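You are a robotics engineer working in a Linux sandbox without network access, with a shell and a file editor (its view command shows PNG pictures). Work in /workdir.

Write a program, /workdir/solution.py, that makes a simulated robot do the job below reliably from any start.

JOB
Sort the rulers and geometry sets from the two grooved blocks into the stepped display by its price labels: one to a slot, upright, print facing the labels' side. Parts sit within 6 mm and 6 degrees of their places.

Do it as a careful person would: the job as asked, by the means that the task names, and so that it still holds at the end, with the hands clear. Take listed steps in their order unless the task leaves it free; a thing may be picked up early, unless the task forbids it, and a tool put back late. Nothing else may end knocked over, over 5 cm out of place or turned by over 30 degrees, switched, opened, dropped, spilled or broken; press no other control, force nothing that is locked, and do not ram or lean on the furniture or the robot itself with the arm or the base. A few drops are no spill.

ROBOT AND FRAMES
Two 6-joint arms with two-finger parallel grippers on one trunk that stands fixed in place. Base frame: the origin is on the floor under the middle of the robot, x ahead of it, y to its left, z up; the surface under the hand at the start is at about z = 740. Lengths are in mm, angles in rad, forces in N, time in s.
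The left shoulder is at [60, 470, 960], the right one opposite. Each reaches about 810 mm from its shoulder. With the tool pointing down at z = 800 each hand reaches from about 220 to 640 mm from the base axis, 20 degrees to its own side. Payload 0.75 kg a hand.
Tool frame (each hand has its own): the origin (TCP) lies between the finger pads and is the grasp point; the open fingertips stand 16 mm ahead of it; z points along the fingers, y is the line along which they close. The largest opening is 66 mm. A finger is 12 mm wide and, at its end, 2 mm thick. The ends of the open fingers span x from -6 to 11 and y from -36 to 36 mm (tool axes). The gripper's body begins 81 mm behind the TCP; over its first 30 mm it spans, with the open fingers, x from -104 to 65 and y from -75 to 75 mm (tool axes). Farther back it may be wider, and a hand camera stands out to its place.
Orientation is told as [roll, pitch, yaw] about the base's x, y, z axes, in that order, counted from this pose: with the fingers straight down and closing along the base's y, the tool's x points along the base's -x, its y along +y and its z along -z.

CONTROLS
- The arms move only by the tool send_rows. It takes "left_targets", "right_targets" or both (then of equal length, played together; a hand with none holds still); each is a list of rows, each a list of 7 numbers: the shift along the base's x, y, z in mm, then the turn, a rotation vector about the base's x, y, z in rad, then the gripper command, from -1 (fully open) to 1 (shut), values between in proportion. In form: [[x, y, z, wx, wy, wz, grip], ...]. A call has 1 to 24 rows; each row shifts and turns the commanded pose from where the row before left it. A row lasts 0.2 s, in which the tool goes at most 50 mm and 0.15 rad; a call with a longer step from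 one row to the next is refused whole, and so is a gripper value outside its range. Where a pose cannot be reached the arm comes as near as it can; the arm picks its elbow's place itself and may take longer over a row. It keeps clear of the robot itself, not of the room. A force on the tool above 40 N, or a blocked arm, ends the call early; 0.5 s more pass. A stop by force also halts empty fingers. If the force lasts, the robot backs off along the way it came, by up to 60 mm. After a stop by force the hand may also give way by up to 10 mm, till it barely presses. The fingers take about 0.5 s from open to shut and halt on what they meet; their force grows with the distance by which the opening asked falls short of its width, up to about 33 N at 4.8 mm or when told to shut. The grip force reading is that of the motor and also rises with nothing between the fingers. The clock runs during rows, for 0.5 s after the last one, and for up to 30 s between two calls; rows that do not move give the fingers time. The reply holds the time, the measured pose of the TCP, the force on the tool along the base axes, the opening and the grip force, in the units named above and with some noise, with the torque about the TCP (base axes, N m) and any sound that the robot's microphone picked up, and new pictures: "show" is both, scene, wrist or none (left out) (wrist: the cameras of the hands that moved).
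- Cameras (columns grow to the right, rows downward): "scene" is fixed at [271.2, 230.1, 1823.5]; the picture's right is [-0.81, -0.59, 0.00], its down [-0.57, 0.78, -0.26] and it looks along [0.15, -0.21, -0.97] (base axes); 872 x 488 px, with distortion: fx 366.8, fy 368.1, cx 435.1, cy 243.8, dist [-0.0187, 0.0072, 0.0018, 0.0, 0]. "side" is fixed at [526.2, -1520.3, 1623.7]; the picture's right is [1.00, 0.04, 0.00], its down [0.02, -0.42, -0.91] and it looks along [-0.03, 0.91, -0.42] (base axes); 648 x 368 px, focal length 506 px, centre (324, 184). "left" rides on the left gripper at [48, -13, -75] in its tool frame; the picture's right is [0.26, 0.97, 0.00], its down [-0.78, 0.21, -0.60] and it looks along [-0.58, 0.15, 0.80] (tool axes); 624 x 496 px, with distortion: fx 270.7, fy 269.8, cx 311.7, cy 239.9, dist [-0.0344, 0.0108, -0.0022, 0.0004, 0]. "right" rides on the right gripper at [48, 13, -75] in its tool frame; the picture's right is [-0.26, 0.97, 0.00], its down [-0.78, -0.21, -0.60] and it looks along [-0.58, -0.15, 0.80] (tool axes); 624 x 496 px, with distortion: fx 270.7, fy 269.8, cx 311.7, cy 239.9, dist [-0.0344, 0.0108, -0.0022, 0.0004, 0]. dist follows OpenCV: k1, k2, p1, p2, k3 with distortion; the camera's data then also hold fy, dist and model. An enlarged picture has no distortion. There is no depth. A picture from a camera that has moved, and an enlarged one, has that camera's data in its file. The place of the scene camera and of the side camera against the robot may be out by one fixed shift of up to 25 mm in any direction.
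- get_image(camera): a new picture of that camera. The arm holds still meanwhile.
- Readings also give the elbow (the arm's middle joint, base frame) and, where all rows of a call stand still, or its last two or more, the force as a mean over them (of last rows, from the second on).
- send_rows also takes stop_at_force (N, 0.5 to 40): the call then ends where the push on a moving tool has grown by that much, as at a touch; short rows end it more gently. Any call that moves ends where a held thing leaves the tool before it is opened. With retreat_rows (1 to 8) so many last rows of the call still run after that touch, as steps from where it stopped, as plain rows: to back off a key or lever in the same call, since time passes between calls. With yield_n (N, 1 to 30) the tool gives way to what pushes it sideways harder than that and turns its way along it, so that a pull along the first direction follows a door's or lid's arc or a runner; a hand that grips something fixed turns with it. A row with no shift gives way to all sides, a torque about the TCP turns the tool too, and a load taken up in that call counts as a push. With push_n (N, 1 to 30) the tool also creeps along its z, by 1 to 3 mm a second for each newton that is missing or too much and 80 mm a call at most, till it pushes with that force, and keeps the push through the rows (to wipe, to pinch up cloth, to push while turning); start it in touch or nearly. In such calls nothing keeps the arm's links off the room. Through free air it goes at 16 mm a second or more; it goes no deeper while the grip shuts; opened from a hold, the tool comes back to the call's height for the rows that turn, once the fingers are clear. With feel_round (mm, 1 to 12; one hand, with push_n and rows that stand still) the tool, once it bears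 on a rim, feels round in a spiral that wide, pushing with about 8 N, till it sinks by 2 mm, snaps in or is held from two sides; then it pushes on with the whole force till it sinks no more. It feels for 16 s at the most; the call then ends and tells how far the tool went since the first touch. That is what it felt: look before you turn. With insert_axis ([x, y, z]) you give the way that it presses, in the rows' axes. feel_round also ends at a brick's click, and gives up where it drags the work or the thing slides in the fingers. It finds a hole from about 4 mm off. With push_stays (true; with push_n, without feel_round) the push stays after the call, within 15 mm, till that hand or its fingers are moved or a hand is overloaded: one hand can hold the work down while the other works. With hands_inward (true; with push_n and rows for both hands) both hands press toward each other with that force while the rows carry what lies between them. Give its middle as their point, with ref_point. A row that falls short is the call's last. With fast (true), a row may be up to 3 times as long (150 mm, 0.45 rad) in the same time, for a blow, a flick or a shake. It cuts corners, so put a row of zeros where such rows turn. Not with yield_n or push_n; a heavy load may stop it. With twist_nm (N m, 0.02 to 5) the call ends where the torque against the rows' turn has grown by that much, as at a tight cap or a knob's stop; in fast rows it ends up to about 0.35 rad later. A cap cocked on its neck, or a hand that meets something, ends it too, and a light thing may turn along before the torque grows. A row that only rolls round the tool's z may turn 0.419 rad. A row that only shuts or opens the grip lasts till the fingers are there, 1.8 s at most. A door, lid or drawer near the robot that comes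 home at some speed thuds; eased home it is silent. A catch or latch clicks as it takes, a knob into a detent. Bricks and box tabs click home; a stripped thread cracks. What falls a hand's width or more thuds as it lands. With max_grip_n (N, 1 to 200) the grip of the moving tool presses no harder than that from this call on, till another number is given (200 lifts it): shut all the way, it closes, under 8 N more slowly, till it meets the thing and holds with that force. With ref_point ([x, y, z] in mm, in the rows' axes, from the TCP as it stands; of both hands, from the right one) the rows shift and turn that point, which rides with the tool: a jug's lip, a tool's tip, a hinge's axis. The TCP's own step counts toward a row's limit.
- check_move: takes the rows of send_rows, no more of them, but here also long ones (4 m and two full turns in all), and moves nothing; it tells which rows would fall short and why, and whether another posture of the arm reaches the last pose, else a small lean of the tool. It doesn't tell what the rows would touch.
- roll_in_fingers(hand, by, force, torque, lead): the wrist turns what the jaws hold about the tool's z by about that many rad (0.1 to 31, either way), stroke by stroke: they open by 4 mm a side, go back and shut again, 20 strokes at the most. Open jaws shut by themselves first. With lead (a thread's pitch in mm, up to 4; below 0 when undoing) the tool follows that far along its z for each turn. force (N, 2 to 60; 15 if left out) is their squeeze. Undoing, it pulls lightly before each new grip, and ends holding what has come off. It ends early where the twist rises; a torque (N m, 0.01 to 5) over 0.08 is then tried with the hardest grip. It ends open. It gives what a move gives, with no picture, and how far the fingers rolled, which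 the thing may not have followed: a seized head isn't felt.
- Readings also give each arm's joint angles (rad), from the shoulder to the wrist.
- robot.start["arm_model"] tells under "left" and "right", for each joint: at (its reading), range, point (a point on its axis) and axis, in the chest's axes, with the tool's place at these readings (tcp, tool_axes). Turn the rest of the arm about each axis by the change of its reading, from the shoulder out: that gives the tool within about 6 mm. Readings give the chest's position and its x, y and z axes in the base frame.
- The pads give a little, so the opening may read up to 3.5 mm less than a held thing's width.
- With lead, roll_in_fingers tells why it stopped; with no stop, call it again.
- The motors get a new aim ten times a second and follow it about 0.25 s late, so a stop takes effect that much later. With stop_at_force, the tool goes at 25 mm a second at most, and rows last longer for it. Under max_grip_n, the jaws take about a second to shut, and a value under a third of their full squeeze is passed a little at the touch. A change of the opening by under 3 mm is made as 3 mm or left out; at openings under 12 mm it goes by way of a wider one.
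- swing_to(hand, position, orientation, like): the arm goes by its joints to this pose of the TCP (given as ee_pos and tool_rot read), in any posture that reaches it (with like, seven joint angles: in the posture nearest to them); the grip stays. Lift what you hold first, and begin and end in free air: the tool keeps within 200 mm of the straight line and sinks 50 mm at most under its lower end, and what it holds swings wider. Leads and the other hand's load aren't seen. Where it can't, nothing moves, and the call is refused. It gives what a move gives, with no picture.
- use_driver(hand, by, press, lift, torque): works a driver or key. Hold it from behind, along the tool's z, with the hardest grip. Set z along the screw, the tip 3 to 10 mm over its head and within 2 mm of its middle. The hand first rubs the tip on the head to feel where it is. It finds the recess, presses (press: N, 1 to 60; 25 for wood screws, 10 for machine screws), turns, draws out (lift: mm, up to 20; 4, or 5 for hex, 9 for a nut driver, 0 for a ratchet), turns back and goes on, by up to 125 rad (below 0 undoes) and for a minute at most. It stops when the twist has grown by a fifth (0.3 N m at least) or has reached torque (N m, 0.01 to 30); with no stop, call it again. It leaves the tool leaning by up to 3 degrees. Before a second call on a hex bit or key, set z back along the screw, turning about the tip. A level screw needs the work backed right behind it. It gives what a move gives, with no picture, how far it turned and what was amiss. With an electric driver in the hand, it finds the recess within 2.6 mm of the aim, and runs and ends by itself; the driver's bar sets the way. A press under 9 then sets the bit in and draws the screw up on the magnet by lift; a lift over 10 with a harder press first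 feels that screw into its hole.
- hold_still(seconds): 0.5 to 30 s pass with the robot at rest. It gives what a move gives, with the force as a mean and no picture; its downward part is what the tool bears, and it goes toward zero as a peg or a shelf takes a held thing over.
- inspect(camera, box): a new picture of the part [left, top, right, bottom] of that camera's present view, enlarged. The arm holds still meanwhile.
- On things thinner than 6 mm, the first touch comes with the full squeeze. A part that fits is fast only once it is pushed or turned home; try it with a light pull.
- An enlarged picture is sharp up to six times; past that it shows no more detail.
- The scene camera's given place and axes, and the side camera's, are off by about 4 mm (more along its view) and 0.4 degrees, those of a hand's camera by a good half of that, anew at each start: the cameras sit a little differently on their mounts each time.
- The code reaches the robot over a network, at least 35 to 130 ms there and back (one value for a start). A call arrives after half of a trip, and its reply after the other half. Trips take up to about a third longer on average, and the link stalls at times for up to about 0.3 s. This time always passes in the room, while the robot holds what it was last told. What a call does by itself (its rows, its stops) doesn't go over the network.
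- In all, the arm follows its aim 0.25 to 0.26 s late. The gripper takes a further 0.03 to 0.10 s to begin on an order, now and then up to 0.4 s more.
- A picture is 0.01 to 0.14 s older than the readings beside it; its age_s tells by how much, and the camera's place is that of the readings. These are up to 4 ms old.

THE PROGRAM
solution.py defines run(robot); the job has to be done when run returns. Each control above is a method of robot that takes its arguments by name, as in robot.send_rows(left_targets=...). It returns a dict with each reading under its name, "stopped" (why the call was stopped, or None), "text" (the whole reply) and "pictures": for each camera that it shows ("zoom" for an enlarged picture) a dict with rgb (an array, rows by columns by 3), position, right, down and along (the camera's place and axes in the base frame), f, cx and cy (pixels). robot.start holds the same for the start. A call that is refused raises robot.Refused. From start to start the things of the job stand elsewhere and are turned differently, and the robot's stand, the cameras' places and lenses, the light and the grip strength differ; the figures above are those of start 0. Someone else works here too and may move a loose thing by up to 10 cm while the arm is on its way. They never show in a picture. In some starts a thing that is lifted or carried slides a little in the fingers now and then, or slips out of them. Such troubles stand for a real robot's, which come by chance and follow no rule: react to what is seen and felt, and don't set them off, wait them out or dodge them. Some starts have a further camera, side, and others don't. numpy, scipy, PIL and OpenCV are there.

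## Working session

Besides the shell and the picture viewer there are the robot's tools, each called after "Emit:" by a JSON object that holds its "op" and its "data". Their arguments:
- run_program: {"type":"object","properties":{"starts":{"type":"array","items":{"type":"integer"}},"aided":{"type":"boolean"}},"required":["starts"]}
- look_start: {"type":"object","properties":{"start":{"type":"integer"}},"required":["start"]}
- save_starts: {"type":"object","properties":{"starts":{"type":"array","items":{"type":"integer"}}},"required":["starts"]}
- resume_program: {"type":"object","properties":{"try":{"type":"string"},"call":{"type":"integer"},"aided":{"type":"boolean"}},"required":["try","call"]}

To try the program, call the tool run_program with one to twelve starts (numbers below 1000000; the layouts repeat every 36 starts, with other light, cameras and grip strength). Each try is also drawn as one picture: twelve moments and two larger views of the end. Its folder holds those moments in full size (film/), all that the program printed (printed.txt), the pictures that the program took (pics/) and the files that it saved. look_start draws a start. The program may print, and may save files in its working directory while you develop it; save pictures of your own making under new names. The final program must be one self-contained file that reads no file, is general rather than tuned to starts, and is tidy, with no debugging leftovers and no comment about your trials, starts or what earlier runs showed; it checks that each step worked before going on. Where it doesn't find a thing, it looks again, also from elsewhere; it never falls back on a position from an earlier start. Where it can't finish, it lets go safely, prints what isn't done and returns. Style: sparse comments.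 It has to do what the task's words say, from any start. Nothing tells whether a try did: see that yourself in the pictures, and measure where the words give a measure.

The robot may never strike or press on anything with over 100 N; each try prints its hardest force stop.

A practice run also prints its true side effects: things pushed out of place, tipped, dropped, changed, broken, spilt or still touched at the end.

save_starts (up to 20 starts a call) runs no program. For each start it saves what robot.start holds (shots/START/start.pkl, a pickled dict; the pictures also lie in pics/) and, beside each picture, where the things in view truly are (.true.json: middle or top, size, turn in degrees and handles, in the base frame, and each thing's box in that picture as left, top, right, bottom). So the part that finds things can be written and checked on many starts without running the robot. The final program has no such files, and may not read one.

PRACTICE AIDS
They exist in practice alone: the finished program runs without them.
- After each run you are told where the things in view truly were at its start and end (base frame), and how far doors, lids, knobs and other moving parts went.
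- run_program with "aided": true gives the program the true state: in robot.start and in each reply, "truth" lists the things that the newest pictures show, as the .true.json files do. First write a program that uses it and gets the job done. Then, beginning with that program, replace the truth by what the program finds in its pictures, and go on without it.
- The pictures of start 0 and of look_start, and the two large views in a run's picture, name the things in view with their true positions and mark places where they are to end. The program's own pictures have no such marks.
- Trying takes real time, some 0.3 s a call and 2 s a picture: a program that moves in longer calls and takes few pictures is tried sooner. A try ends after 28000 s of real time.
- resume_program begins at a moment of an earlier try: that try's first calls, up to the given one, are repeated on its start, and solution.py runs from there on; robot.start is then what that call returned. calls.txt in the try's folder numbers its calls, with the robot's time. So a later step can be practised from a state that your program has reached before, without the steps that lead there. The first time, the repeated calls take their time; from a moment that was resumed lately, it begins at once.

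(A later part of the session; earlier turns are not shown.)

```bash
cd /workdir/dev; cat p2_vision.py
```

```text
# ---------------------------------------------------------------- pictures


class View:
    """A picture with its camera; T may be corrected, `given` stays as reported."""

    def __init__(self, picture, balls=None):
        self.rgb = np.asarray(picture['rgb'], np.float32)
        self.given = pose(picture['position'], Rotation.from_matrix(
            np.array([picture['right'], picture['down'], picture['along']]).T).as_matrix())
        self.T = self.given
        self.f = np.array([picture['f'], picture.get('fy', picture['f'])])
        self.centre = np.array([picture['cx'], picture['cy']])
        self.dist = picture.get('dist')
        self.size = np.array(self.rgb.shape[1::-1])
        self.balls = balls
        self.grey = self.rgb.mean(2)
        self.wood = np.maximum(self.rgb[..., 0] - 0.7 * self.rgb[..., 2], 0)

    @property
    def eye(self):
        return self.T[:3, 3]

    def project(self, points, T=None):
        T = self.T if T is None else T
        c = (np.asarray(points, float) - T[:3, 3]) @ T[:3, :3]
        p = np.clip(c[..., :2] / np.maximum(c[..., 2:], 1.0), -3, 3)
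        if self.dist is not None:
            k1, k2, p1, p2, _ = self.dist
            x, y = p[..., 0], p[..., 1]
            r = x * x + y * y
            p = p * (1 + k1 * r + k2 * r * r)[..., None] + np.stack(
                [2 * p1 * x * y + p2 * (r + 2 * x * x), p1 * (r + 2 * y * y) + 2 * p2 * x * y], -1)
        return p * self.f + self.centre

    def scale(self, points):
        """Pixels to the millimetre at these points."""
        return self.f[0] / np.maximum((points - self.eye) @ self.T[:3, 2], 20)

    def inside(self, pixels, rim=3):
        return ((pixels >= rim) & (pixels <= self.size - 1 - rim)).all(-1)

    def sees(self, points, boxes=()):
        seen = self.inside(self.project(points)) & ~hidden_by_boxes(self.eye, points, boxes)
        return seen if self.balls is None else seen & ~hidden_by_balls(self.eye, points, *self.balls)

    def flat(self, image, T, xs, ys):
        """The plane z = 0 of the frame T as a picture, and where it was in view."""
        x, y = np.meshgrid(xs, ys)
        pixels = self.project(apply(T, np.dstack([x, y, 0 * x])))
        return sample(image, pixels), self.inside(pixels, 0)


def sample(image, pixels):
    p = pixels.astype(np.float32).reshape(-1, pixels.shape[-2], 2)
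    out = [cv2.remap(image, p[k:k + 30000], None, cv2.INTER_LINEAR, borderMode=cv2.BORDER_REPLICATE)
           for k in range(0, len(p), 30000)]
    return np.concatenate(out).reshape(pixels.shape[:-1] + image.shape[2:])


def blur(image, sigma):
    return cv2.GaussianBlur(image, (0, 0), sigma)


def hidden_by_boxes(eye, points, boxes):
    hidden = np.zeros(len(points), bool)
    for T, half in boxes:
        into = inverse(T)
        a = apply(into, eye)
        d = apply(into, points) - a + 1e-9
        t0, t1 = (-half - a) / d, (half - a) / d
        enter, leave = np.minimum(t0, t1).max(1), np.maximum(t0, t1).min(1)
        hidden |= (enter < leave) & (leave > 0) & (enter < 1 - 3 / np.linalg.norm(d, axis=1))
    return hidden


def hidden_by_balls(eye, points, centres, radii):
    d, c = points - eye, centres - eye
    length = np.linalg.norm(d, axis=1)[:, None]
    along = np.clip((d / length) @ c.T, 0, length)
    away = (c * c).sum(1)
    miss = away - 2 * along * ((d / length) @ c.T) + along ** 2
    return ((miss < radii ** 2) & (away > (radii + 3) ** 2)).any(1)


# ---------------------------------------------------------------- the display and the blocks


def edge_points(a, b, bright, face, spacing):
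    """Rows of: point, way to the brighter side, way along, a face that has to be in view."""
    a, b = np.array(a, float), np.array(b, float)
    n = max(2, int(np.linalg.norm(b - a) / spacing))
    return [[*(a + (b - a) * (k + 0.5) / n), *bright, *unit(b - a), *face] for k in range(n)]


def opening_points(x, y, z, length, width, spacing):
    rows = []
    for s in (-1, 1):
        rows += edge_points([x - length + 2, y + s * width, z], [x + length - 2, y + s * width, z],
                            [0, s, 0], UP, spacing)
        rows += edge_points([x + s * length, y - width / 2, z], [x + s * length, y + width / 2, z],
                            [s, 0, 0], UP, width / 3.1)
    return rows


def display_edges():
    (length, depth), rows = DISPLAY_HALF, []
    for slot in SLOTS:
        rows += opening_points(*slot_mouth(slot), *COLUMNS[slot[0]][1:], 7)
    for y, z in zip(STEP_Y, STEP_Z):
        for s in (-1, 1):
            rows += edge_points([s * length, y - 17, z], [s * length, y + 17, z], [-s, 0, 0], UP, 8)
        rows += edge_points([-length, y - 21, z], [length, y - 21, z], [0, 1, 0], UP if y < -50 else [0, -1, 0], 24)
    return np.array(rows + edge_points([-length, depth, z], [length, depth, z], [0, -1, 0], UP, 16))


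def block_edges():
    (a, b), rows = BLOCK_HALF, []
    for y in GROOVE_Y:
        rows += opening_points(0, y, BLOCK_TOP, *GROOVE_HALF, 9)
    for s in (-1, 1):
        rows += edge_points([-a, s * b, BLOCK_TOP], [a, s * b, BLOCK_TOP], [0, -s, 0], [0, -s, 0], 8)
        rows += edge_points([s * a, -b, BLOCK_TOP], [s * a, b, BLOCK_TOP], [-s, 0, 0], [-s, 0, 0], 8)
        rows += edge_points([-a, s * b, 0], [a, s * b, 0], UP, [0, s, 0], 16)
        rows += edge_points([s * a, -b, 0], [s * a, b, 0], UP, [s, 0, 0], 16)
    return np.array(rows)


EDGES = {'display': display_edges(), 'block': block_edges()}


def solid_boxes(shape, T):
    return display_boxes(T) if shape == 'display' else [block_box(T)]


def visible_edges(view, shape, T, boxes=()):
    rows = EDGES[shape]
    points = apply(T, rows[:, :3])
    bright, along, face = (rows[:, k:k + 3] @ T[:3, :3].T for k in (3, 6, 9))
    seen = (((view.eye - points) * face).sum(1) > 0) & view.sees(points, [*solid_boxes(shape, T), *boxes])
    return points[seen], bright[seen], along[seen]


def edge_image(view, shape):
    return view.grey if shape == 'display' else view.wood


def contrast(view, shape, points, bright, shifts, rolls=(0.0,)):
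    """How well the edges fit when shifted (in the room) and rolled about the line of sight."""
    middle = points.mean(0)
    image = np.log(blur(edge_image(view, shape), max(0.7, view.scale(middle))) + 12)
    moves = view.project(middle + shifts) - view.project(middle)
    scores = []
    for roll in rolls:
        R = turn(unit(middle - view.eye) * roll)
        light, dark = (sample(image, view.project((points + s * bright - middle) @ R.T + middle) + moves[:, None])
                       for s in (3, -3))
        scores.append(np.clip(light - dark, -0.5, 0.5).mean(1))
    return np.array(scores)


def grid(reach, step, a, b):
    s = np.arange(-reach, reach + step / 2, step)
    return (s[:, None, None] * a + s[None, :, None] * b).reshape(-1, 3)


def find_edges(view, shape, points, bright, along, reach):
    at = view.project(points)
    tangent = unit(view.project(points + along) - at + 1e-9)
    normal = tangent[:, ::-1] * [1, -1]
    normal *= np.sign(((view.project(points + bright) - at) * normal).sum(1))[:, None]
    span = np.maximum(reach * view.scale(points), 2.0)
    t = np.linspace(-1, 1, 33)
    pixels = at[:, None] + (span[:, None] * t)[..., None] * normal[:, None]
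    image = blur(edge_image(view, shape), 0.7)
    profile = sum(sample(image, pixels + k * tangent[:, None]) for k in (-1, 0, 1)) / 3
    slope = gaussian_filter1d(profile, 1.5, axis=1, order=1, mode='nearest') * 16 / span[:, None]
    k = np.clip((slope * (1 - 0.35 * t * t)).argmax(1), 1, len(t) - 2)
    a, b, c = (slope[np.arange(len(k)), k + j] for j in (-1, 0, 1))
    offset = (t[k] + np.clip(0.5 * (a - c) / np.minimum(a - 2 * b + c, -1e-6), -1, 1) / 16) * span
    good = (b > 1.5 + 0.025 * profile.max(1)) & (np.abs(t[k]) < 0.9) & view.inside(pixels, 1).all(1)
    return at + offset[:, None] * normal, normal, good


def robust_fit(residuals, x, spread, scale, rounds=4):
    """Gauss-Newton with Cauchy weights and a prior about zero; gives x and its covariance."""
    prior = np.diag(1 / np.asarray(spread, float) ** 2)
    for _ in range(rounds):
        r = residuals(x)
        J = np.stack([(residuals(x + d) - r) / d.sum() for d in np.diag(np.asarray(spread) * 1e-4)], 1)
        w = 1 / (scale ** 2 + r ** 2)
        H = J.T @ (J * w[:, None]) + prior
        x = x - np.linalg.solve(H, J.T @ (w * r) + prior @ x)
    return x, np.linalg.inv(H)


def fit_edges(view, shape, T, placing, x, spread, boxes=(), reaches=(4, 2.5, 2, 2)):
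    """Fits x, where placing(x) moves the thing as the camera sees it; gives x, covariance, share and count."""
    for reach in reaches:
        now = placing(x) @ T
        points, bright, along = visible_edges(view, shape, now, boxes)
        if len(points) < 25:
            return x, None, 0.0, 0
        found, normal, good = find_edges(view, shape, points, bright, along, reach)
        before = apply(inverse(placing(x)), points)[good]
        scale = view.scale(points)[good]

        def residuals(y):
            return ((view.project(apply(placing(y), before)) - found[good]) * normal[good]).sum(1) / scale

        x, covariance = robust_fit(residuals, x, spread, reach / 4, 3)
    count = int((np.abs(residuals(x)) < np.maximum(0.7, 0.6 / scale)).sum())
    return x, covariance, count / len(points), count


def locate_camera(view, shape, T, reach=30.0, boxes=()):
    """Corrects view.T by a thing whose pose is known; gives the covariance of the correction, or None."""
    points, bright, _ = visible_edges(view, shape, T, boxes)
    if len(points) < 40:
        return None
    middle, start = points.mean(0), view.T
    sight = unit(middle - view.eye)
    across = unit(np.cross(sight, start[:3, 1]))
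    shifts = grid(reach, 2.0, across, np.cross(sight, across))
    rolls = np.arange(-2, 3) * 0.03 * min(1.0, reach / 25)
    keep = slice(None, None, 1 + len(points) // 220)
    score = contrast(view, shape, points[keep], bright[keep], shifts, rolls)
    score -= 0.02 * (shifts ** 2).sum(1) / reach ** 2
    r, s = np.unravel_index(score.argmax(), score.shape)
    swing = turn(np.cross(sight, shifts[s]) / np.linalg.norm(middle - view.eye)) @ turn(sight * rolls[r])
    first = np.r_[0, 0, 0, turn_vector(start[:3, :3].T @ swing.T @ start[:3, :3])]
    x, covariance, share, count = fit_edges(view, shape, T, lambda y: start @ inverse(nudged(start, y)), first,
                                            [5, 5, 5, 0.04, 0.04, 0.04], boxes)
    view.share = share, count
    if share < (0.45 if shape == 'display' else 0.3) or count < 35:
        return None
    view.T = nudged(start, x)
    return covariance


def locate_thing(view, shape, T, reach=12.0, boxes=(), lift=1.0):
    """Corrects the pose of a thing on the table; gives it with the count and the share of edges that fit."""
    points, bright, _ = visible_edges(view, shape, T, boxes)
    if len(points) < 40:
        return T, 0, 0.0
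    shifts, rolls = grid(reach, 2.0, *np.eye(3)[:2]), np.arange(-2, 3) * 0.025
    keep = slice(None, None, 1 + len(points) // 220)
    score = contrast(view, shape, points[keep], bright[keep], shifts, rolls)
    r, s = np.unravel_index(score.argmax(), score.shape)
    middle = points.mean(0)

    def placing(y):
        return pose(middle + y[:3], about(2, y[3])) @ pose(-middle)

    x, _, share, count = fit_edges(view, shape, T, placing, np.r_[shifts[s, :2], 0, -rolls[r]],
                                   [30, 30, lift, 0.2], boxes)
    return placing(x) @ T, count, share


TABLE_X, TABLE_Y = np.arange(150.0, 900, 2), np.arange(-640.0, 760, 2)


def search_display(view, lift=1.0):
    """Looks for the display anywhere on the table, by its dark slots."""
    level = TABLE + np.mean(STEP_Z)
    image, seen = view.flat(view.grey, pose([0, 0, level]), TABLE_X, TABLE_Y)
    closed = cv2.morphologyEx(blur(image, 0.6), cv2.MORPH_CLOSE, np.ones((7, 7), np.uint8))
    dark = (image < 0.65 * closed) & (closed > 0.45 * np.percentile(closed[seen], 99)) & seen
    guesses = []
    for outline in cv2.findContours(dark.astype(np.uint8), cv2.RETR_LIST, cv2.CHAIN_APPROX_NONE)[0]:
        (u, v), sides, angle = cv2.minAreaRect(outline)
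        if not (14 < max(sides) < 56 and min(sides) < 7):
            continue
        yaw = np.radians(angle) + (sides[0] < sides[1]) * np.pi / 2
        ray = np.array([TABLE_X[0] + 2 * u, TABLE_Y[0] + 2 * v, level]) - view.eye
        for slot, flip in itertools.product(SLOTS, (0, np.pi)):
            if abs(max(sides) - COLUMNS[slot[0]][1]) < 9:
                mouth = slot_mouth(slot)
                centre = view.eye + ray * (TABLE + mouth[2] - view.eye[2]) / ray[2] - about(2, yaw + flip) @ mouth
                guesses.append(on_table(*centre[:2], yaw + flip))
    if not guesses:
        return None
    spots = np.array([slot_mouth(s) + [k * COLUMNS[s[0]][1], 0, 0] for s in SLOTS for k in (-0.6, 0, 0.6)])
    pixels = np.round((apply(np.array(guesses), spots) - view.eye)
                      * ((level - view.eye[2]) / (TABLE + spots[:, 2:] - view.eye[2])) + view.eye)[..., :2]
    votes = sample(blur(dark.astype(np.float32), 1.5), (pixels - [TABLE_X[0], TABLE_Y[0]]) / 2).sum(1)
    fits = [locate_thing(view, 'display', guesses[k], 6, lift=lift) for k in np.argsort(-votes)[:6]]
    T, count, share = max(fits, key=lambda f: f[1])
    return T if count > 90 and share > 0.55 else None


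def search_blocks(view, lift=1.0):
    """Looks for the wooden blocks anywhere on the table; the better fits come first."""
    image, seen = view.flat(view.rgb, pose([0, 0, TABLE + BLOCK_TOP]), TABLE_X[::2], TABLE_Y[::2])
    wood = np.clip((image[..., 0] - image[..., 2]) / (image[..., 0] + 25) * 5 - 0.4, 0, 1) * seen
    wood = cv2.copyMakeBorder(wood.astype(np.float32), 40, 40, 40, 40, cv2.BORDER_REPLICATE)
    x, y = np.meshgrid(*[np.arange(-160.0, 161, 4)] * 2)
    yaws, maps = np.radians(np.arange(0, 90, 4)), []
    for yaw in yaws:
        out = np.maximum(np.abs(x * np.cos(yaw) + y * np.sin(yaw)), np.abs(y * np.cos(yaw) - x * np.sin(yaw)))
        pattern = (out < 97) / (out < 97).sum() - 0.8 * ((out > 108) & (out < 125)) / ((out > 108) & (out < 125)).sum()
        maps.append(cv2.matchTemplate(wood, pattern.astype(np.float32), cv2.TM_CCORR))
    maps, found = np.array(maps), []
    for _ in range(4):
        k, v, u = np.unravel_index(maps.argmax(), maps.shape)
        if maps[k, v, u] < 0.15:
            break
        fits = [locate_thing(view, 'block', on_table(TABLE_X[2 * u], TABLE_Y[2 * v], yaws[k] + extra), 30, lift=lift)
                for extra in (-0.1, 0, 0.1, np.pi / 2 - 0.1, np.pi / 2, np.pi / 2 + 0.1)]
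        T, count, share = max(fits, key=lambda f: f[1])
        if count > 50 and share > 0.35:
            found.append((count, T))
        maps[:, max(v - 42, 0):v + 42, max(u - 42, 0):u + 42] = -1
    return [T for _, T in sorted(found, key=lambda f: -f[0])]


def search_sign(view, display):
    """The foot of the leaning sign behind the display, or None."""
    rows = np.array(edge_points([0, -SIGN_HALF, 0], [0, SIGN_HALF, 0], [1, 0, 0], UP, 14)
                    + edge_points([0, -SIGN_HALF, 0], [45, -SIGN_HALF, 150], [0, 1, 0], UP, 10)
                    + edge_points([0, SIGN_HALF, 0], [45, SIGN_HALF, 150], [0, -1, 0], UP, 10))
    far = footprint('display', display)[:, 0].max()
    shifts, best = grid(170, 5.0, [0.7, 0, 0], [0, 1, 0]), (0.3, None)
    for yaw in np.arange(-0.3, 0.31, 0.04):
        T = on_table(max(far, 600) + 110, display[1, 3], yaw)
        points, bright = apply(T, rows[:, :3]) + shifts[:, None], 7 * rows[:, 3:6] @ T[:3, :3].T
        light, dark = (np.log(sample(view.grey, view.project(points + s * bright)) + 12) for s in (1, -1))
        score = np.clip(light - dark, -0.5, 0.5)
        score = np.min([part.mean(1) for part in np.split(score, [30, 45], 1)], 0) / 2 + score.mean(1) / 2
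        if score.max() > best[0]:
            best = score.max(), shifted(T, shifts[score.argmax()])
    return best[1]
```

```bash
cd /workdir/dev; cat p3_motion.py p4_world.py
```

```text
# ---------------------------------------------------------------- calibration

# Joint offsets, sag, the shoulder's place and the camera's mount.
ARM_SPREAD = np.r_[0.025, 0.012, 0.012, 0.05, 0.035, 0.05, [0.004] * 4, [1.5] * 3, [2.5] * 3, [0.005] * 3]
THINGS = ('display', 'left block', 'right block')


def gravity_levers(q):
    fore, roll, bend = q[..., 1] + q[..., 2], q[..., 3], q[..., 4]
    return np.stack([0.6 * (np.sin(q[..., 1] + 0.2) + np.sin(fore)), np.sin(fore),
                     -np.sin(fore) * np.sin(bend) * np.sin(roll),
                     np.sin(fore) * np.cos(bend) * np.cos(roll) + np.cos(fore) * np.sin(bend)], -1)


class Calibration:
    """A Kalman filter over the errors of the arms and cameras, and the places of the things."""

    def __init__(self):
        spreads = {'left': ARM_SPREAD, 'right': ARM_SPREAD, 'scene': [15] * 3 + [0.01] * 3,
                   **{name: [100, 100, 1] for name in THINGS}}
        ends = np.cumsum([len(s) for s in spreads.values()])
        self.part = {name: np.arange(end - len(s), end) for (name, s), end in zip(spreads.items(), ends)}
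        self.P = np.diag(np.concatenate(list(spreads.values())) ** 2)
        self.x = np.zeros(len(self.P))

    def offsets(self, hand, q, x=None):
        p = (self.x if x is None else x)[..., self.part[hand]]
        sag = p[..., 6:10] * gravity_levers(q)
        return p[..., :6] + np.pad(sag, [(0, 0)] * (sag.ndim - 1) + [(1, 1)])

    def tool(self, hand, q, x=None):
        x = self.x if x is None else x
        return shifted(forward(hand, q + self.offsets(hand, q, x)), x[..., self.part[hand][10:13]])

    def readings_for(self, hand, T):
        q = posture(hand, shifted(T, -self.x[self.part[hand][10:13]]))[0]
        return q - self.offsets(hand, q)

    def camera(self, name, given, x=None):
        p = (self.x if x is None else x)[..., self.part[name][-6:]]
        if name in HANDS:
            given = self.tool(name, posture(name, given @ inverse(CAMERA_MOUNT[name]))[0], x) @ CAMERA_MOUNT[name]
        return given @ pose(p[..., :3], turn(p[..., 3:]))

    def thing(self, name, x=None):
        p = (self.x if x is None else x)[..., self.part[name]]
        return pose(p * [1, 1, 0] + TABLE * UP, about(2, p[..., 2]))

    def put(self, name, T, spread):
        k = self.part[name]
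        self.x[k] = *T[:2, 3], yaw_of(T)
        self.P[k], self.P[:, k] = 0, 0
        self.loosen(name, spread)

    def loosen(self, name, spread):
        k = self.part[name]
        self.P[k, k] += np.array([spread, spread, spread / 150]) ** 2

    def misfit(self, name, given, thing, seen, x):
        """How the camera's expected pose against a thing differs from the seen one, and the slopes of that."""
        steps = 1e-3 * np.sqrt(np.diag(self.P))
        xs = x + np.vstack([0 * steps, np.diag(steps)])
        E = inverse(seen) @ inverse(self.thing(thing, xs)) @ self.camera(name, given, xs)
        e = np.c_[E[:, :3, 3], turn_vector(E[:, :3, :3])]
        return e[0], (e[1:] - e[0]).T / steps

    def doubt(self, name, given, thing):
        """How far, in millimetres, the thing may lie from where this camera expects it."""
        seen = inverse(self.thing(thing)) @ self.camera(name, given)
        _, J = self.misfit(name, given, thing, seen, self.x)
        J = J[:3] + np.cross(J[3:].T, inverse(seen)[:3, 3]).T
        return np.sqrt(np.linalg.eigvalsh(J @ self.P @ J.T)[-1])

    def update(self, name, given, thing, seen, covariance):
        """Takes in a camera pose seen against a thing, unless it is too unlikely."""
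        noise = 16 * covariance + np.diag([0.5] * 3 + [0.0014] * 3) ** 2
        x = self.x
        for _ in range(3):
            e, J = self.misfit(name, given, thing, seen, x)
            e = e + J @ (self.x - x)
            S = J @ self.P @ J.T + noise
            K = np.linalg.solve(S, J @ self.P).T
            x = self.x - K @ e
        self.surprise = e @ np.linalg.solve(S, e)
        if self.surprise > 45:
            return False
        self.x, self.P = x, self.P - K @ S @ K.T
        return True


# ---------------------------------------------------------------- moving an arm

# A joint starts to move only when its command leads it by this much.
DEAD_BAND = np.array([3.5, 24, 7.5, 3.5, 4.5, 3]) / 1000
SHOULDER_STIFFNESS = 120.0
WIDEST = 66.0
TOOL_POINTS = ((0, 0, 10), (0, 0, -90), (40, 0, 10))


class Trouble(Exception):
    """A step did not work."""


class Arm:
    def __init__(self, robot, hand, calibration):
        self.robot, self.hand, self.calibration = robot, hand, calibration
        self.slack, self.grip = np.zeros(6), -1.0
        self.read(robot.start)

    @property
    def T(self):
        return self.calibration.tool(self.hand, self.q)

    @property
    def posture(self):
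        return self.q + self.calibration.offsets(self.hand, self.q)

    def read(self, reply):
        rot = Rotation.from_euler('xyz', reply[self.hand + '_tool_rot']).as_matrix()
        q = posture(self.hand, pose(reply[self.hand + '_ee_pos'], rot @ TOOL_DOWN))[0]
        joints = np.delete(reply[self.hand + '_joint angles'], 2)
        self.q = q if np.abs(q - joints).max() < 0.03 else joints
        self.opening = reply[self.hand + '_opening']
        self.force = np.array(reply[self.hand + '_force'])

    def felt_slack(self):
        lever = (links(self.hand, self.q)[1] - shoulder(self.hand)) / 1000
        torque = np.cross(lever, self.force) @ about(2, -SIDE[self.hand] * self.q[0])[:, 1]
        return (0.8 - torque) / SHOULDER_STIFFNESS

    def drive(self, postures):
        """Goes through these joint readings, leading each joint across its dead band."""
        q, slack, rows = self.q, self.slack, []
        last = forward(self.hand, q + slack)
        for target in postures:
            lead = np.clip(slack + 15 * (target - q), -0.8 * DEAD_BAND, 0.8 * DEAD_BAND)
            slack = np.where(target > q, np.maximum(slack, lead), np.minimum(slack, lead))
            q, T = target, forward(self.hand, target + slack)
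            step = np.r_[T[:3, 3] - last[:3, 3], turn_vector(T[:3, :3] @ last[:3, :3].T)]
            n = 1 + int(max(np.linalg.norm(step[:3]) / 49, np.linalg.norm(step[3:]) / 0.147))
            rows += [[*(step / n).tolist(), self.grip]] * n
            last = T
        near = np.abs(np.array(postures) - self.q).max() < 0.12
        for k in range(0, len(rows), 24):
            reply = self.robot.send_rows(**{self.hand + '_targets': rows[k:k + 24]})
            self.read(reply)
            if reply['stopped']:
                self.slack = np.zeros(6)
                raise Trouble(f"the {self.hand} arm was stopped: {reply['stopped']}")
        log('drive', self.hand, len(rows), forward(self.hand, self.q)[:3, 3] - forward(self.hand, q)[:3, 3], ((self.q - q) * 1e3).round(), round(slack[1] * 1e3), round(self.felt_slack() * 1e3))
        self.slack = np.clip(slack + (q - self.q if near else 0.25 * slack), -DEAD_BAND, DEAD_BAND)
        self.slack[1] = (self.slack[1] + np.clip(self.felt_slack(), -DEAD_BAND[1], DEAD_BAND[1])) / 2

    def follow(self, path):
        """Runs along dense postures, slowly at both ends."""
        path = path - self.calibration.offsets(self.hand, path)
        T = forward(self.hand, path)
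        turns = np.linalg.norm(turn_vector(T[1:, :3, :3] @ np.swapaxes(T[:-1, :3, :3], 1, 2)), axis=1)
        effort = np.maximum.reduce([np.linalg.norm(np.diff(T[:, :3, 3], axis=0), axis=1) / 40, turns / 0.13,
                                    np.abs(np.diff(path, axis=0)).max(1) / 0.16])
        done = np.cumsum(effort)
        time = np.r_[0, np.cumsum(effort / np.clip(0.3 + 0.35 * np.minimum(done, done[-1] - done), 0, 1))]
        ticks = np.linspace(0, time[-1], int(time[-1]) + 2)[1:]
        self.drive(np.stack([np.interp(ticks, time, joint) for joint in path.T], 1))

    def step_to(self, goal, rows=2):
        way = between(self.T, goal, np.arange(1, rows + 1) / rows)
        self.drive(self.calibration.readings_for(self.hand, way))

    def miss(self, goal, points):
        return np.linalg.norm(apply(self.T, points) - apply(goal, points), axis=1).max()

    def glide(self, goal, step=15.0, within=1.5, points=TOOL_POINTS):
        """Goes straight, in short calls that each begin where the tool really is; tells if it got there."""
        start = self.T
        n = int(self.miss(goal, points) / step) + 1
        for T in between(start, goal, np.arange(1, n + 1) / n):
            self.step_to(T)
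        for _ in range(4):
            if self.miss(goal, points) > within:
                self.step_to(goal, 1)
        return self.miss(goal, points) < within + 2

    def open_to(self, width):
        self.grip = 1 - 2 * width / WIDEST
        self.read(self.robot.send_rows(**{self.hand + '_targets': [[0, 0, 0, 0, 0, 0, self.grip]] * 2}))


# ---------------------------------------------------------------- the room

PARKED = {hand: pose([120, 230 * s, 1100], about(2, -0.9 * s) @ TOOL_DOWN) for hand, s in SIDE.items()}


def room_boxes(left):
    """The table, the robot's stand, and bounds that keep the hands near the things."""
    here = np.eye(4)
    return [box(here, [720, 0, TABLE - 200], [500, 1500, 200]), box(here, [-10, 0, 640], [195, 620, 200]),
            box(here, [-200, 0, 1300], [45, 45, 600]), box(here, [0, left + 200, 1200], [1500, 200, 600]),
            box(here, [600, -1000, 800], [500, 280, 200]), box(here, [500, 0, 1700], [900, 1500, 200]),
            box(here, [1100, 0, 1200], [200, 1500, 600])]


def sign_box(sign, display):
    """The sign, or all the room where it may stand if it was not seen."""
    half = SIGN_HALF + 8
    if sign is None:
        sign, half = on_table(max(footprint('display', display)[:, 0].max() + 15, 620), display[1, 3], 0), half + 100
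    return box(sign @ pose(R=about(1, SIGN_LEAN)), [94, 0, 150], [100, half, 150])


def looking(hand, eyes, target, rolls, lift=0.34):
    """Tool poses whose camera shows the target from these places, above the fingers."""
    sight = unit(target - eyes)
    across = unit(np.cross(sight, UP + 1e-6))
    R = np.stack([across, np.cross(sight, across), sight], -1) @ about(2, rolls) @ about(0, -np.asarray(lift))
    return pose(eyes, R) @ inverse(CAMERA_MOUNT[hand])


def seat(slot):
    return pose(slot_mouth(slot) - SLOT_DEPTH * UP)


def standing_box(kind, T, in_display):
    return item_box(kind, T, 4.0 if in_display else 1.0)


@dataclass(eq=False)
class Item:
    kind: str
    holder: str
    local: np.ndarray
    slot: tuple = None


class World:
    """The robot and what it knows of the things around it."""

    def __init__(self, robot):
        self.robot, self.calibration = robot, Calibration()
        self.arms = {hand: Arm(robot, hand, self.calibration) for hand in HANDS}
        self.items, self.column_kinds = [], list(SIZES)
        self.sign, self.left_wall, self.unexplored = None, 600.0, list(THINGS[1:])
        self.rng = np.random.default_rng(0)

    def frame(self, name):
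        return self.arms[name].T if name in HANDS else self.calibration.thing(name)

    def pose(self, item):
        return self.frame(item.holder) @ item.local

    def hand_to(self, item, holder):
        item.local, item.holder = inverse(self.frame(holder)) @ self.pose(item), holder

    def held(self, hand):
        return next((item for item in self.items if item.holder == hand), None)

    def room(self):
        return room_boxes(self.left_wall) + [self.sign]

    def fixed_boxes(self):
        return self.room() + display_boxes(self.frame('display')) + [block_box(self.frame(n)) for n in THINGS[1:]]

    def bound(self, name):
        """A box round a thing with all that may stand in it."""
        half = [DISPLAY_HALF[0], DISPLAY_HALF[1] + 10, 150] if name == 'display' else [*np.add(BLOCK_HALF, [0, 5]), 125]
        return box(self.frame(name), half[2] * UP, half)

    def rough_boxes(self):
        return self.room() + [self.bound(name) for name in THINGS]

    def item_boxes(self, without=None):
        return [standing_box(item.kind, self.pose(item), item.holder == 'display')
                for item in self.items if item.holder in THINGS and item is not without]

    def boxes(self, without=None):
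        if self.sign is None:
            return room_boxes(self.left_wall) + [box(np.eye(4), [620, 0, TABLE], [390, 700, 250]),
                                                 box(np.eye(4), [820, 0, TABLE], [200, 500, 290])]
        return self.fixed_boxes() + self.item_boxes(without) + [self.bound(name) for name in self.unexplored]

    def carried(self, hand):
        item, balls = self.held(hand), hand_balls(hand, max(self.arms[hand].opening, 3))
        return balls if item is None else np.vstack([balls, item_balls(item.kind, item.local)])

    def body(self, hand):
        centres, radii = arm_balls(hand, self.arms[hand].posture, self.carried(hand))
        return centres[0], radii

    def space(self, hand):
        return Space(hand, self.carried(hand), self.boxes(), self.body(OTHER[hand]))

    def way(self, hand, T):
        q, ok = posture(hand, T)
        return route(self.space(hand), self.arms[hand].posture, q, self.rng) if ok else None

    def park(self, hand):
        if not self.try_go(hand, PARKED[hand]):
            raise Trouble(f'the {hand} arm has no free way back')

    def try_go(self, hand, T):
        if self.arms[hand].miss(T, TOOL_POINTS) < 6:
            return True
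        path = self.way(hand, T)
        if path is not None:
            self.arms[hand].follow(path)
        return path is not None

    def go(self, hand, T, then=()):
        """Moves a hand to T; the other one makes room if it is in the way, now or of the poses that follow."""
        q = posture(hand, np.array([T, *then]))[0]
        crowded = ball_gaps(*arm_balls(hand, q, self.carried(hand)), *self.body(OTHER[hand])).min() < 30
        if not crowded and self.try_go(hand, T):
            return
        self.park(OTHER[hand])
        if not self.try_go(hand, T):
            raise Trouble(f'the {hand} arm has no free way')
```

```bash
cd /workdir/dev; cat p5_plan.py p6_look.py
```

```text
# ---------------------------------------------------------------- grasps and the order of work

PAD = np.array([1.5, 0.0, 10.0])
PICK_OPENING, RELEASE_OPENING, PASS_OPENING = 22.0, 14.0, 34.0
BACK_OFF, LIFT = 42.0, 58.0
LEAST_CLEARANCE = 4.5
PASS_COST = 3.0
ROOM = np.array([0.2, 0.2, 0.45, 0.3, 0.4, 0.3])


def grasp_poses(kind):
    """Tool poses in an item's frame: the fingers on its faces, the hand slanted in its plane."""
    width, _, height = SIZES[kind]
    spots = [(slant, height - 18) for slant in range(-90, 91, 15)]
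    spots += [(slant, height - drop) for slant in (-90, -75, 75, 90) for drop in (55, 95)]
    spots += [(slant, 22) for slant in (-135, -90, 90, 135, 180)]
    grasps = []
    for (slant, z), flip in itertools.product(spots, (0, np.pi)):
        R = about(1, np.radians(slant)) @ about(2, flip) @ TOOL_DOWN
        grasps.append(pose([(17 - width / 2) * R[0, 2], 0, z] - R @ PAD, R))
    return np.array(grasps)


GRASPS = {kind: grasp_poses(kind) for kind in SIZES}
HOLDS = [(hand, g) for hand in HANDS for g in range(len(GRASPS['long ruler']))]


def station_poses(count=500):
    """Poses of an item's middle where it may pass from hand to hand."""
    rng = np.random.default_rng(0)
    R = turn(rng.normal(size=(count, 3)) * [0.9, 0.9, 0]) @ about(2, rng.uniform(0, 2 * np.pi, count))
    return pose(rng.uniform([170, -160, 1010], [430, 160, 1250], (count, 3)), R)


STATIONS = {kind: station_poses() @ pose([0, 0, -size[2] / 2]) for kind, size in SIZES.items()}


def backed(T, distance=BACK_OFF):
    return T @ pose([0, 0, -distance])


def upright(T):
    return pose(T[:3, 3], about(2, yaw_of(T)))


def strain(q):
    return (np.maximum(0, 1 - np.minimum(q - LOW, HIGH - q) / ROOM) ** 2).sum(-1)


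def tightness(clearance):
    return np.where(clearance < LEAST_CLEARANCE, np.inf, 4 * np.maximum(0, 1 - clearance / 18) ** 2)


def sweep(hand, phases, boxes):
    """Strain, and clearance from each box, of moves given as (tool poses, balls) for each of their phases."""
    qs, oks = zip(*[posture(hand, T) for T, _ in phases])
    ok = np.all(oks, 0) & (np.abs(np.diff(qs, axis=0)).max((0, 2)) < 0.5)
    cost, clear = np.full(len(ok), np.inf), np.full((len(ok), len(boxes)), 99.0)
    if ok.any():
        cost[ok] = np.max([strain(q[ok]) for q in qs], 0)
        for q, (_, balls) in zip(qs, phases):
            centres, radii = arm_balls(hand, q[ok], balls)
            clear[ok] = np.minimum(clear[ok], box_gaps(centres[:, :-3], radii[:-3], boxes))
    return cost, clear


def site_options(kind, T, opening, boxes):
    """For each hold: strain and clearances of taking an item that stands at T, or of leaving it there."""
    at, straight = T @ GRASPS[kind], upright(T) @ GRASPS[kind]
    results = [sweep(hand, [(backed(at, d), hand_balls(hand, opening)) for d in (BACK_OFF, BACK_OFF / 2, 0)]
                     + [(shifted(straight, z * UP), hand_balls(hand, 3)) for z in (5, LIFT / 2, LIFT)], boxes)
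               for hand in HANDS]
    return np.concatenate([r[0] for r in results]), np.concatenate([r[1] for r in results])


def station_costs(kind, boxes):
    """The cost of each hold at each of the places where an item may pass from hand to hand."""
    balls = item_balls(kind, np.eye(4))
    free = box_gaps(apply(STATIONS[kind], balls[:, :3]), balls[:, 3], boxes).min(1) > 40
    T = (STATIONS[kind][None] @ GRASPS[kind][:, None]).reshape(-1, 4, 4)
    costs = []
    for hand in HANDS:
        cost, clear = sweep(hand, [(backed(T, d), hand_balls(hand, PASS_OPENING)) for d in (BACK_OFF + 15, 0)], boxes)
        costs.append(np.where(free, (cost + tightness(clear.min(1) - 25)).reshape(-1, len(free)), np.inf))
    return np.vstack(costs)


def pass_costs(kind, stations):
    """The cost of passing an item from each hold to each other one."""
    left, right = (hand_balls(hand, PASS_OPENING) for hand in HANDS)
    G, n = GRASPS[kind], len(GRASPS[kind])
    clear = np.min([ball_gaps(apply(backed(G, a), left[:, :3])[:, None], left[:, 3],
                              apply(backed(G, b), right[:, :3])[None], right[:, 3])
                    for a, b in ((0, 0), (BACK_OFF, 0), (0, BACK_OFF))], 0)
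    costs = np.full((2 * n, 2 * n), np.inf)
    costs[:n, n:] = PASS_COST + tightness(clear - 10) + (stations[:n, None] + stations[None, n:]).min(-1)
    costs[n:, :n] = costs[:n, n:].T
    return costs


class Plan:
    """Which item goes to which slot when, and by which holds."""

    def __init__(self, world):
        self.world = world
        self.sites = [item for item in world.items if item.holder != 'display'] + SLOTS
        self.kinds = [world.column_kinds[s[0]] if s in SLOTS else s.kind for s in self.sites]
        self.first_slot = len(self.sites) - len(SLOTS)
        poses = [world.frame('display') @ seat(s) if s in SLOTS else world.pose(s) for s in self.sites]
        boxes = [standing_box(kind, T, s in SLOTS) for s, kind, T in zip(self.sites, self.kinds, poses)]
        self.strain, self.clear = [], []
        for k, (site, kind, T) in enumerate(zip(self.sites, self.kinds, poses)):
            cost, clear = site_options(kind, T, RELEASE_OPENING if site in SLOTS else PICK_OPENING,
                                       boxes + world.fixed_boxes())
            clear[:, k] = 99
            self.strain.append(cost)
            self.clear.append(np.c_[clear[:, :len(boxes)], clear[:, len(boxes):].min(1) - 8])
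        self.strain, self.clear = np.array(self.strain), np.array(self.clear)
        self.stations = {kind: station_costs(kind, world.rough_boxes()) for kind in SIZES}
        self.passes = {kind: pass_costs(kind, self.stations[kind]) for kind in SIZES}

    def present(self):
        filled = [item.slot for item in self.world.items]
        return np.array([s in filled if s in SLOTS else s.holder in THINGS[1:] for s in self.sites])

    def costs(self, present):
        return self.strain + tightness(self.clear[:, :, np.r_[present, True]].min(-1))

    def spread(self, kind, costs):
        """Least costs of reaching each hold with no, one, two and three passes."""
        levels = [costs]
        for _ in range(3):
            levels.append((levels[-1][:, None] + self.passes[kind]).min(0))
        return np.array(levels)

    def chain(self, kind, starts, ends):
        """The cheapest holds in a row, from costs at the first one and at the last one."""
        levels = self.spread(kind, starts)
        n, hold = np.unravel_index((levels + ends).argmin(), levels.shape)
        if np.isinf(levels[n, hold] + ends[hold]):
            return None
        holds = [hold]
        for level in levels[:n][::-1]:
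            holds.append((level + self.passes[kind][:, holds[-1]]).argmin())
        return holds[::-1]

    def slots_left_out(self, filled):
        """How many slots cannot be filled, judged by taking a full display apart again."""
        slots = np.arange(self.first_slot, len(self.sites))
        standing = np.ones(len(slots), bool)
        while True:
            clear = self.clear[slots][:, :, np.r_[slots[standing], -1]].min(-1)
            free = np.isfinite(self.strain[slots] + tightness(clear)).any(1) & standing & ~filled
            if not free.any():
                return int((standing & ~filled).sum())
            standing &= ~free

    def order(self, width=12):
        """Moves (item, slot) as site numbers, as many as can be done, by a beam search."""
        first, beam, known = self.first_slot, [(0.0, self.present(), [])], {}
        while True:
            options = {}
            for spent, present, moves in beam:
                costs = self.costs(present)
                reach = {i: self.spread(self.kinds[i], costs[i]).min(0) for i in np.flatnonzero(present[:first])}
                for i, j in itertools.product(reach, first + np.flatnonzero(~present[first:])):
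                    cost = spent + (reach[i] + costs[j]).min()
                    if self.kinds[i] == self.kinds[j] and np.isfinite(cost):
                        after = present.copy()
                        after[[i, j]] = False, True
                        if cost < options.get(after.tobytes(), [np.inf])[0]:
                            options[after.tobytes()] = cost, after, moves + [(i, j)]
            if not options:
                return beam[0][2], beam[0][0]
            beam = sorted(options.values(), key=lambda o: o[0] + self.outlook(o[1], known))[:width]

    def outlook(self, present, known):
        """A guess at what the rest of the work costs."""
        first = self.first_slot
        filled, waiting = present[first:], np.flatnonzero(present[:first])
        if filled.tobytes() not in known:
            costs = self.costs(np.r_[np.zeros(first, bool), filled])
            rest = 50 * self.slots_left_out(filled) + np.minimum(costs[first:][~filled].min(1), 50).sum()
            ends = {kind: self.spread(kind, costs[first:][~filled & (np.array(self.kinds[first:]) == kind)]
                                      .min(0, initial=np.inf)).min(0) for kind in SIZES}
            known[filled.tobytes()] = rest, [min((costs[i] + ends[self.kinds[i]]).min() - ends[self.kinds[i]].min(), 50)
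                                             if np.isfinite(ends[self.kinds[i]].min()) else 0 for i in range(first)]
        rest, each = known[filled.tobytes()]
        return rest + sum(each[i] for i in waiting)


# ---------------------------------------------------------------- looking


def shape_of(thing):
    return thing.split()[-1]


def corners(T, half):
    return apply(T, np.array(list(itertools.product((-1, 1), repeat=3))) * half)


class Eyes:
    """Takes pictures and keeps the world's things and the calibration up to date with them."""

    def __init__(self, world):
        self.world, self.robot, self.calibration = world, world.robot, world.calibration
        self.lenses = {name: View(world.robot.start['pictures'][name]) for name in ('scene', *HANDS)}

    def imagined(self, camera, T=None):
        """The view of a camera without a picture; of a hand's camera also with the tool at T."""
        world, view = self.world, copy.copy(self.lenses[camera])
        bodies = {hand: world.body(hand) for hand in HANDS}
        if camera in HANDS:
            q = world.arms[camera].q if T is None else self.calibration.readings_for(camera, T)
            view.given = forward(camera, q) @ CAMERA_MOUNT[camera]
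            if T is not None:
                centres, radii = arm_balls(camera, posture(camera, T)[0], world.carried(camera))
                bodies[camera] = centres[0], radii
        view.T = self.calibration.camera(camera, view.given)
        view.balls = tuple(np.concatenate(part) for part in zip(*bodies.values()))
        return view

    def photograph(self, camera, points=None):
        """A picture, enlarged on these points where that pays."""
        whole = self.imagined(camera)
        low, high = np.zeros(2), whole.size
        if points is not None:
            pixels = whole.project(points)
            size = whole.size * np.clip(((np.ptp(pixels, axis=0) + 12) / whole.size).max(), 1 / 5, 1)
            low = np.clip((pixels.min(0) + pixels.max(0) - size) / 2, 0, whole.size - size)
            high = low + size
        if high[0] - low[0] > 0.85 * whole.size[0]:
            picture = self.robot.get_image(camera=camera)['pictures'][camera]
        else:
            picture = self.robot.inspect(camera=camera, box=[int(v) for v in (*low, *high)])['pictures']['zoom']
        view = View(picture, whole.balls)
        view.camera, view.T = camera, self.calibration.camera(camera, view.given)
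        return view

    def match(self, view, thing):
        """Finds a thing in a view near where it is expected, and learns from that."""
        view.T = self.calibration.camera(view.camera, view.given)
        doubt, T = self.calibration.doubt(view.camera, view.given, thing), self.world.frame(thing)
        covariance = locate_camera(view, shape_of(thing), T, np.clip(3 * doubt, 6, 50), self.world.item_boxes())
        seen = inverse(T) @ view.T
        matched = covariance is not None and self.calibration.update(view.camera, view.given, thing, seen, covariance)
        view.T = self.world.frame(thing) @ seen if matched else self.calibration.camera(view.camera, view.given)
        log('match', view.camera, thing, matched, round(doubt, 1), getattr(view, 'share', None), round(getattr(self.calibration, 'surprise', 0)))
        return matched

    def observe(self, camera, thing, whole=False):
        T = self.world.frame(thing)
        margin = min(3 * self.calibration.doubt(camera, self.imagined(camera).given, thing), 60)
        T, half = self.world.bound(thing) if whole else box(T, 45 * UP, np.r_[np.abs(footprint(shape_of(thing), np.eye(4))[0, :2]), 45])
        view = self.photograph(camera, corners(T, half + margin))
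        return view if self.match(view, thing) else None

    def viewpoints(self, hand, target, distances, elevations, count=1500):
        """Free tool poses from which the hand's camera shows the target, and how far the arm is from them."""
        rng = self.world.rng
        around, up = rng.uniform(0, 2 * np.pi, count), rng.uniform(*elevations, count)
        ways = np.c_[np.cos(up) * np.cos(around), np.cos(up) * np.sin(around), np.sin(up)]
        T = looking(hand, target + ways * rng.uniform(*distances, (count, 1)), target,
                    rng.normal(size=count) * 1.2, rng.uniform(0.15, 0.45, count))
        q, ok = posture(hand, T)
        ok &= strain(q) < 0.6
        ok[ok] = self.world.space(hand).clearance(q[ok]) > 38
        return T[ok], np.linalg.norm((q[ok] - self.world.arms[hand].posture) * LEVER, axis=1)

    def edge_count(self, view, thing):
        return len(visible_edges(view, shape_of(thing), self.world.frame(thing), self.world.item_boxes())[0])

    def go_to_best(self, hand, poses, scores):
        return any(self.world.try_go(hand, poses[k]) for k in np.argsort(-np.array(scores))[:4])

    def map_table(self):
        world = self.world
        for hand, arm in world.arms.items():
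            if arm.T[2, 3] < 1095:
                rise = shifted(arm.T, np.linspace(0, 1105 - arm.T[2, 3], 12)[:, None] * UP)
                arm.follow(posture(hand, rise)[0])
        for hand in HANDS:
            world.park(hand)
        view = self.photograph('scene')
        display, blocks = search_display(view, 15.0), search_blocks(view, 15.0)
        if display is None or len(blocks) < 2:
            raise Trouble('the display and the two blocks were not found')
        for thing, T in zip(THINGS, [display] + sorted(blocks[:2], key=lambda T: -T[1, 3])):
            self.calibration.put(thing, T, 20)
        for thing in THINGS:
            self.observe('scene', thing)
        world.sign = sign_box(search_sign(view, display), display)
        world.left_wall = max(600, world.frame('left block')[1, 3] + 235)

    def calibrate(self, hand):
        """Looks at the display from postures in which the arm is least well known."""
        for k in range(8):
            poses, travel = self.viewpoints(hand, self.world.frame('display')[:3, 3] + 75 * UP, (230, 460), (0.45, 1.45))
            views = [self.imagined(hand, T) for T in poses[:60]]
            doubt = np.array([self.calibration.doubt(hand, v.given, 'display') for v in views])
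            counts = np.array([self.edge_count(v, 'display') for v in views])
            log('calibrate', hand, len(poses), doubt.max().round(1))
            if doubt.max() < 1.6:
                return
            score = np.log(np.minimum(doubt, 10)) + np.minimum(counts, 300) / 150 - travel[:60] / 1500
            if self.go_to_best(hand, poses, score):
                self.observe(hand, 'display')

    def block_views(self, hand, thing, count):
        views, taken = [], []
        target = self.world.frame(thing)[:3, 3] + 120 * UP
        for k in range(count):
            poses, travel = self.viewpoints(hand, target, (250, 420), (0.0, 1.1), 3000)
            sights = unit((poses @ CAMERA_MOUNT[hand])[:, :3, 3] - target)
            apart = np.min([np.ones(len(poses))] + [np.linalg.norm(sights - s, axis=1) for s in taken], 0)
            frontal = np.abs(sights @ self.world.frame(thing)[:3, 1])
            if self.go_to_best(hand, poses, 2 * apart + 1.5 * frontal - travel / 2500):
                views.append(self.observe(hand, thing, whole=True))
                taken.append(unit(self.imagined(hand).eye - target))
        return views
```

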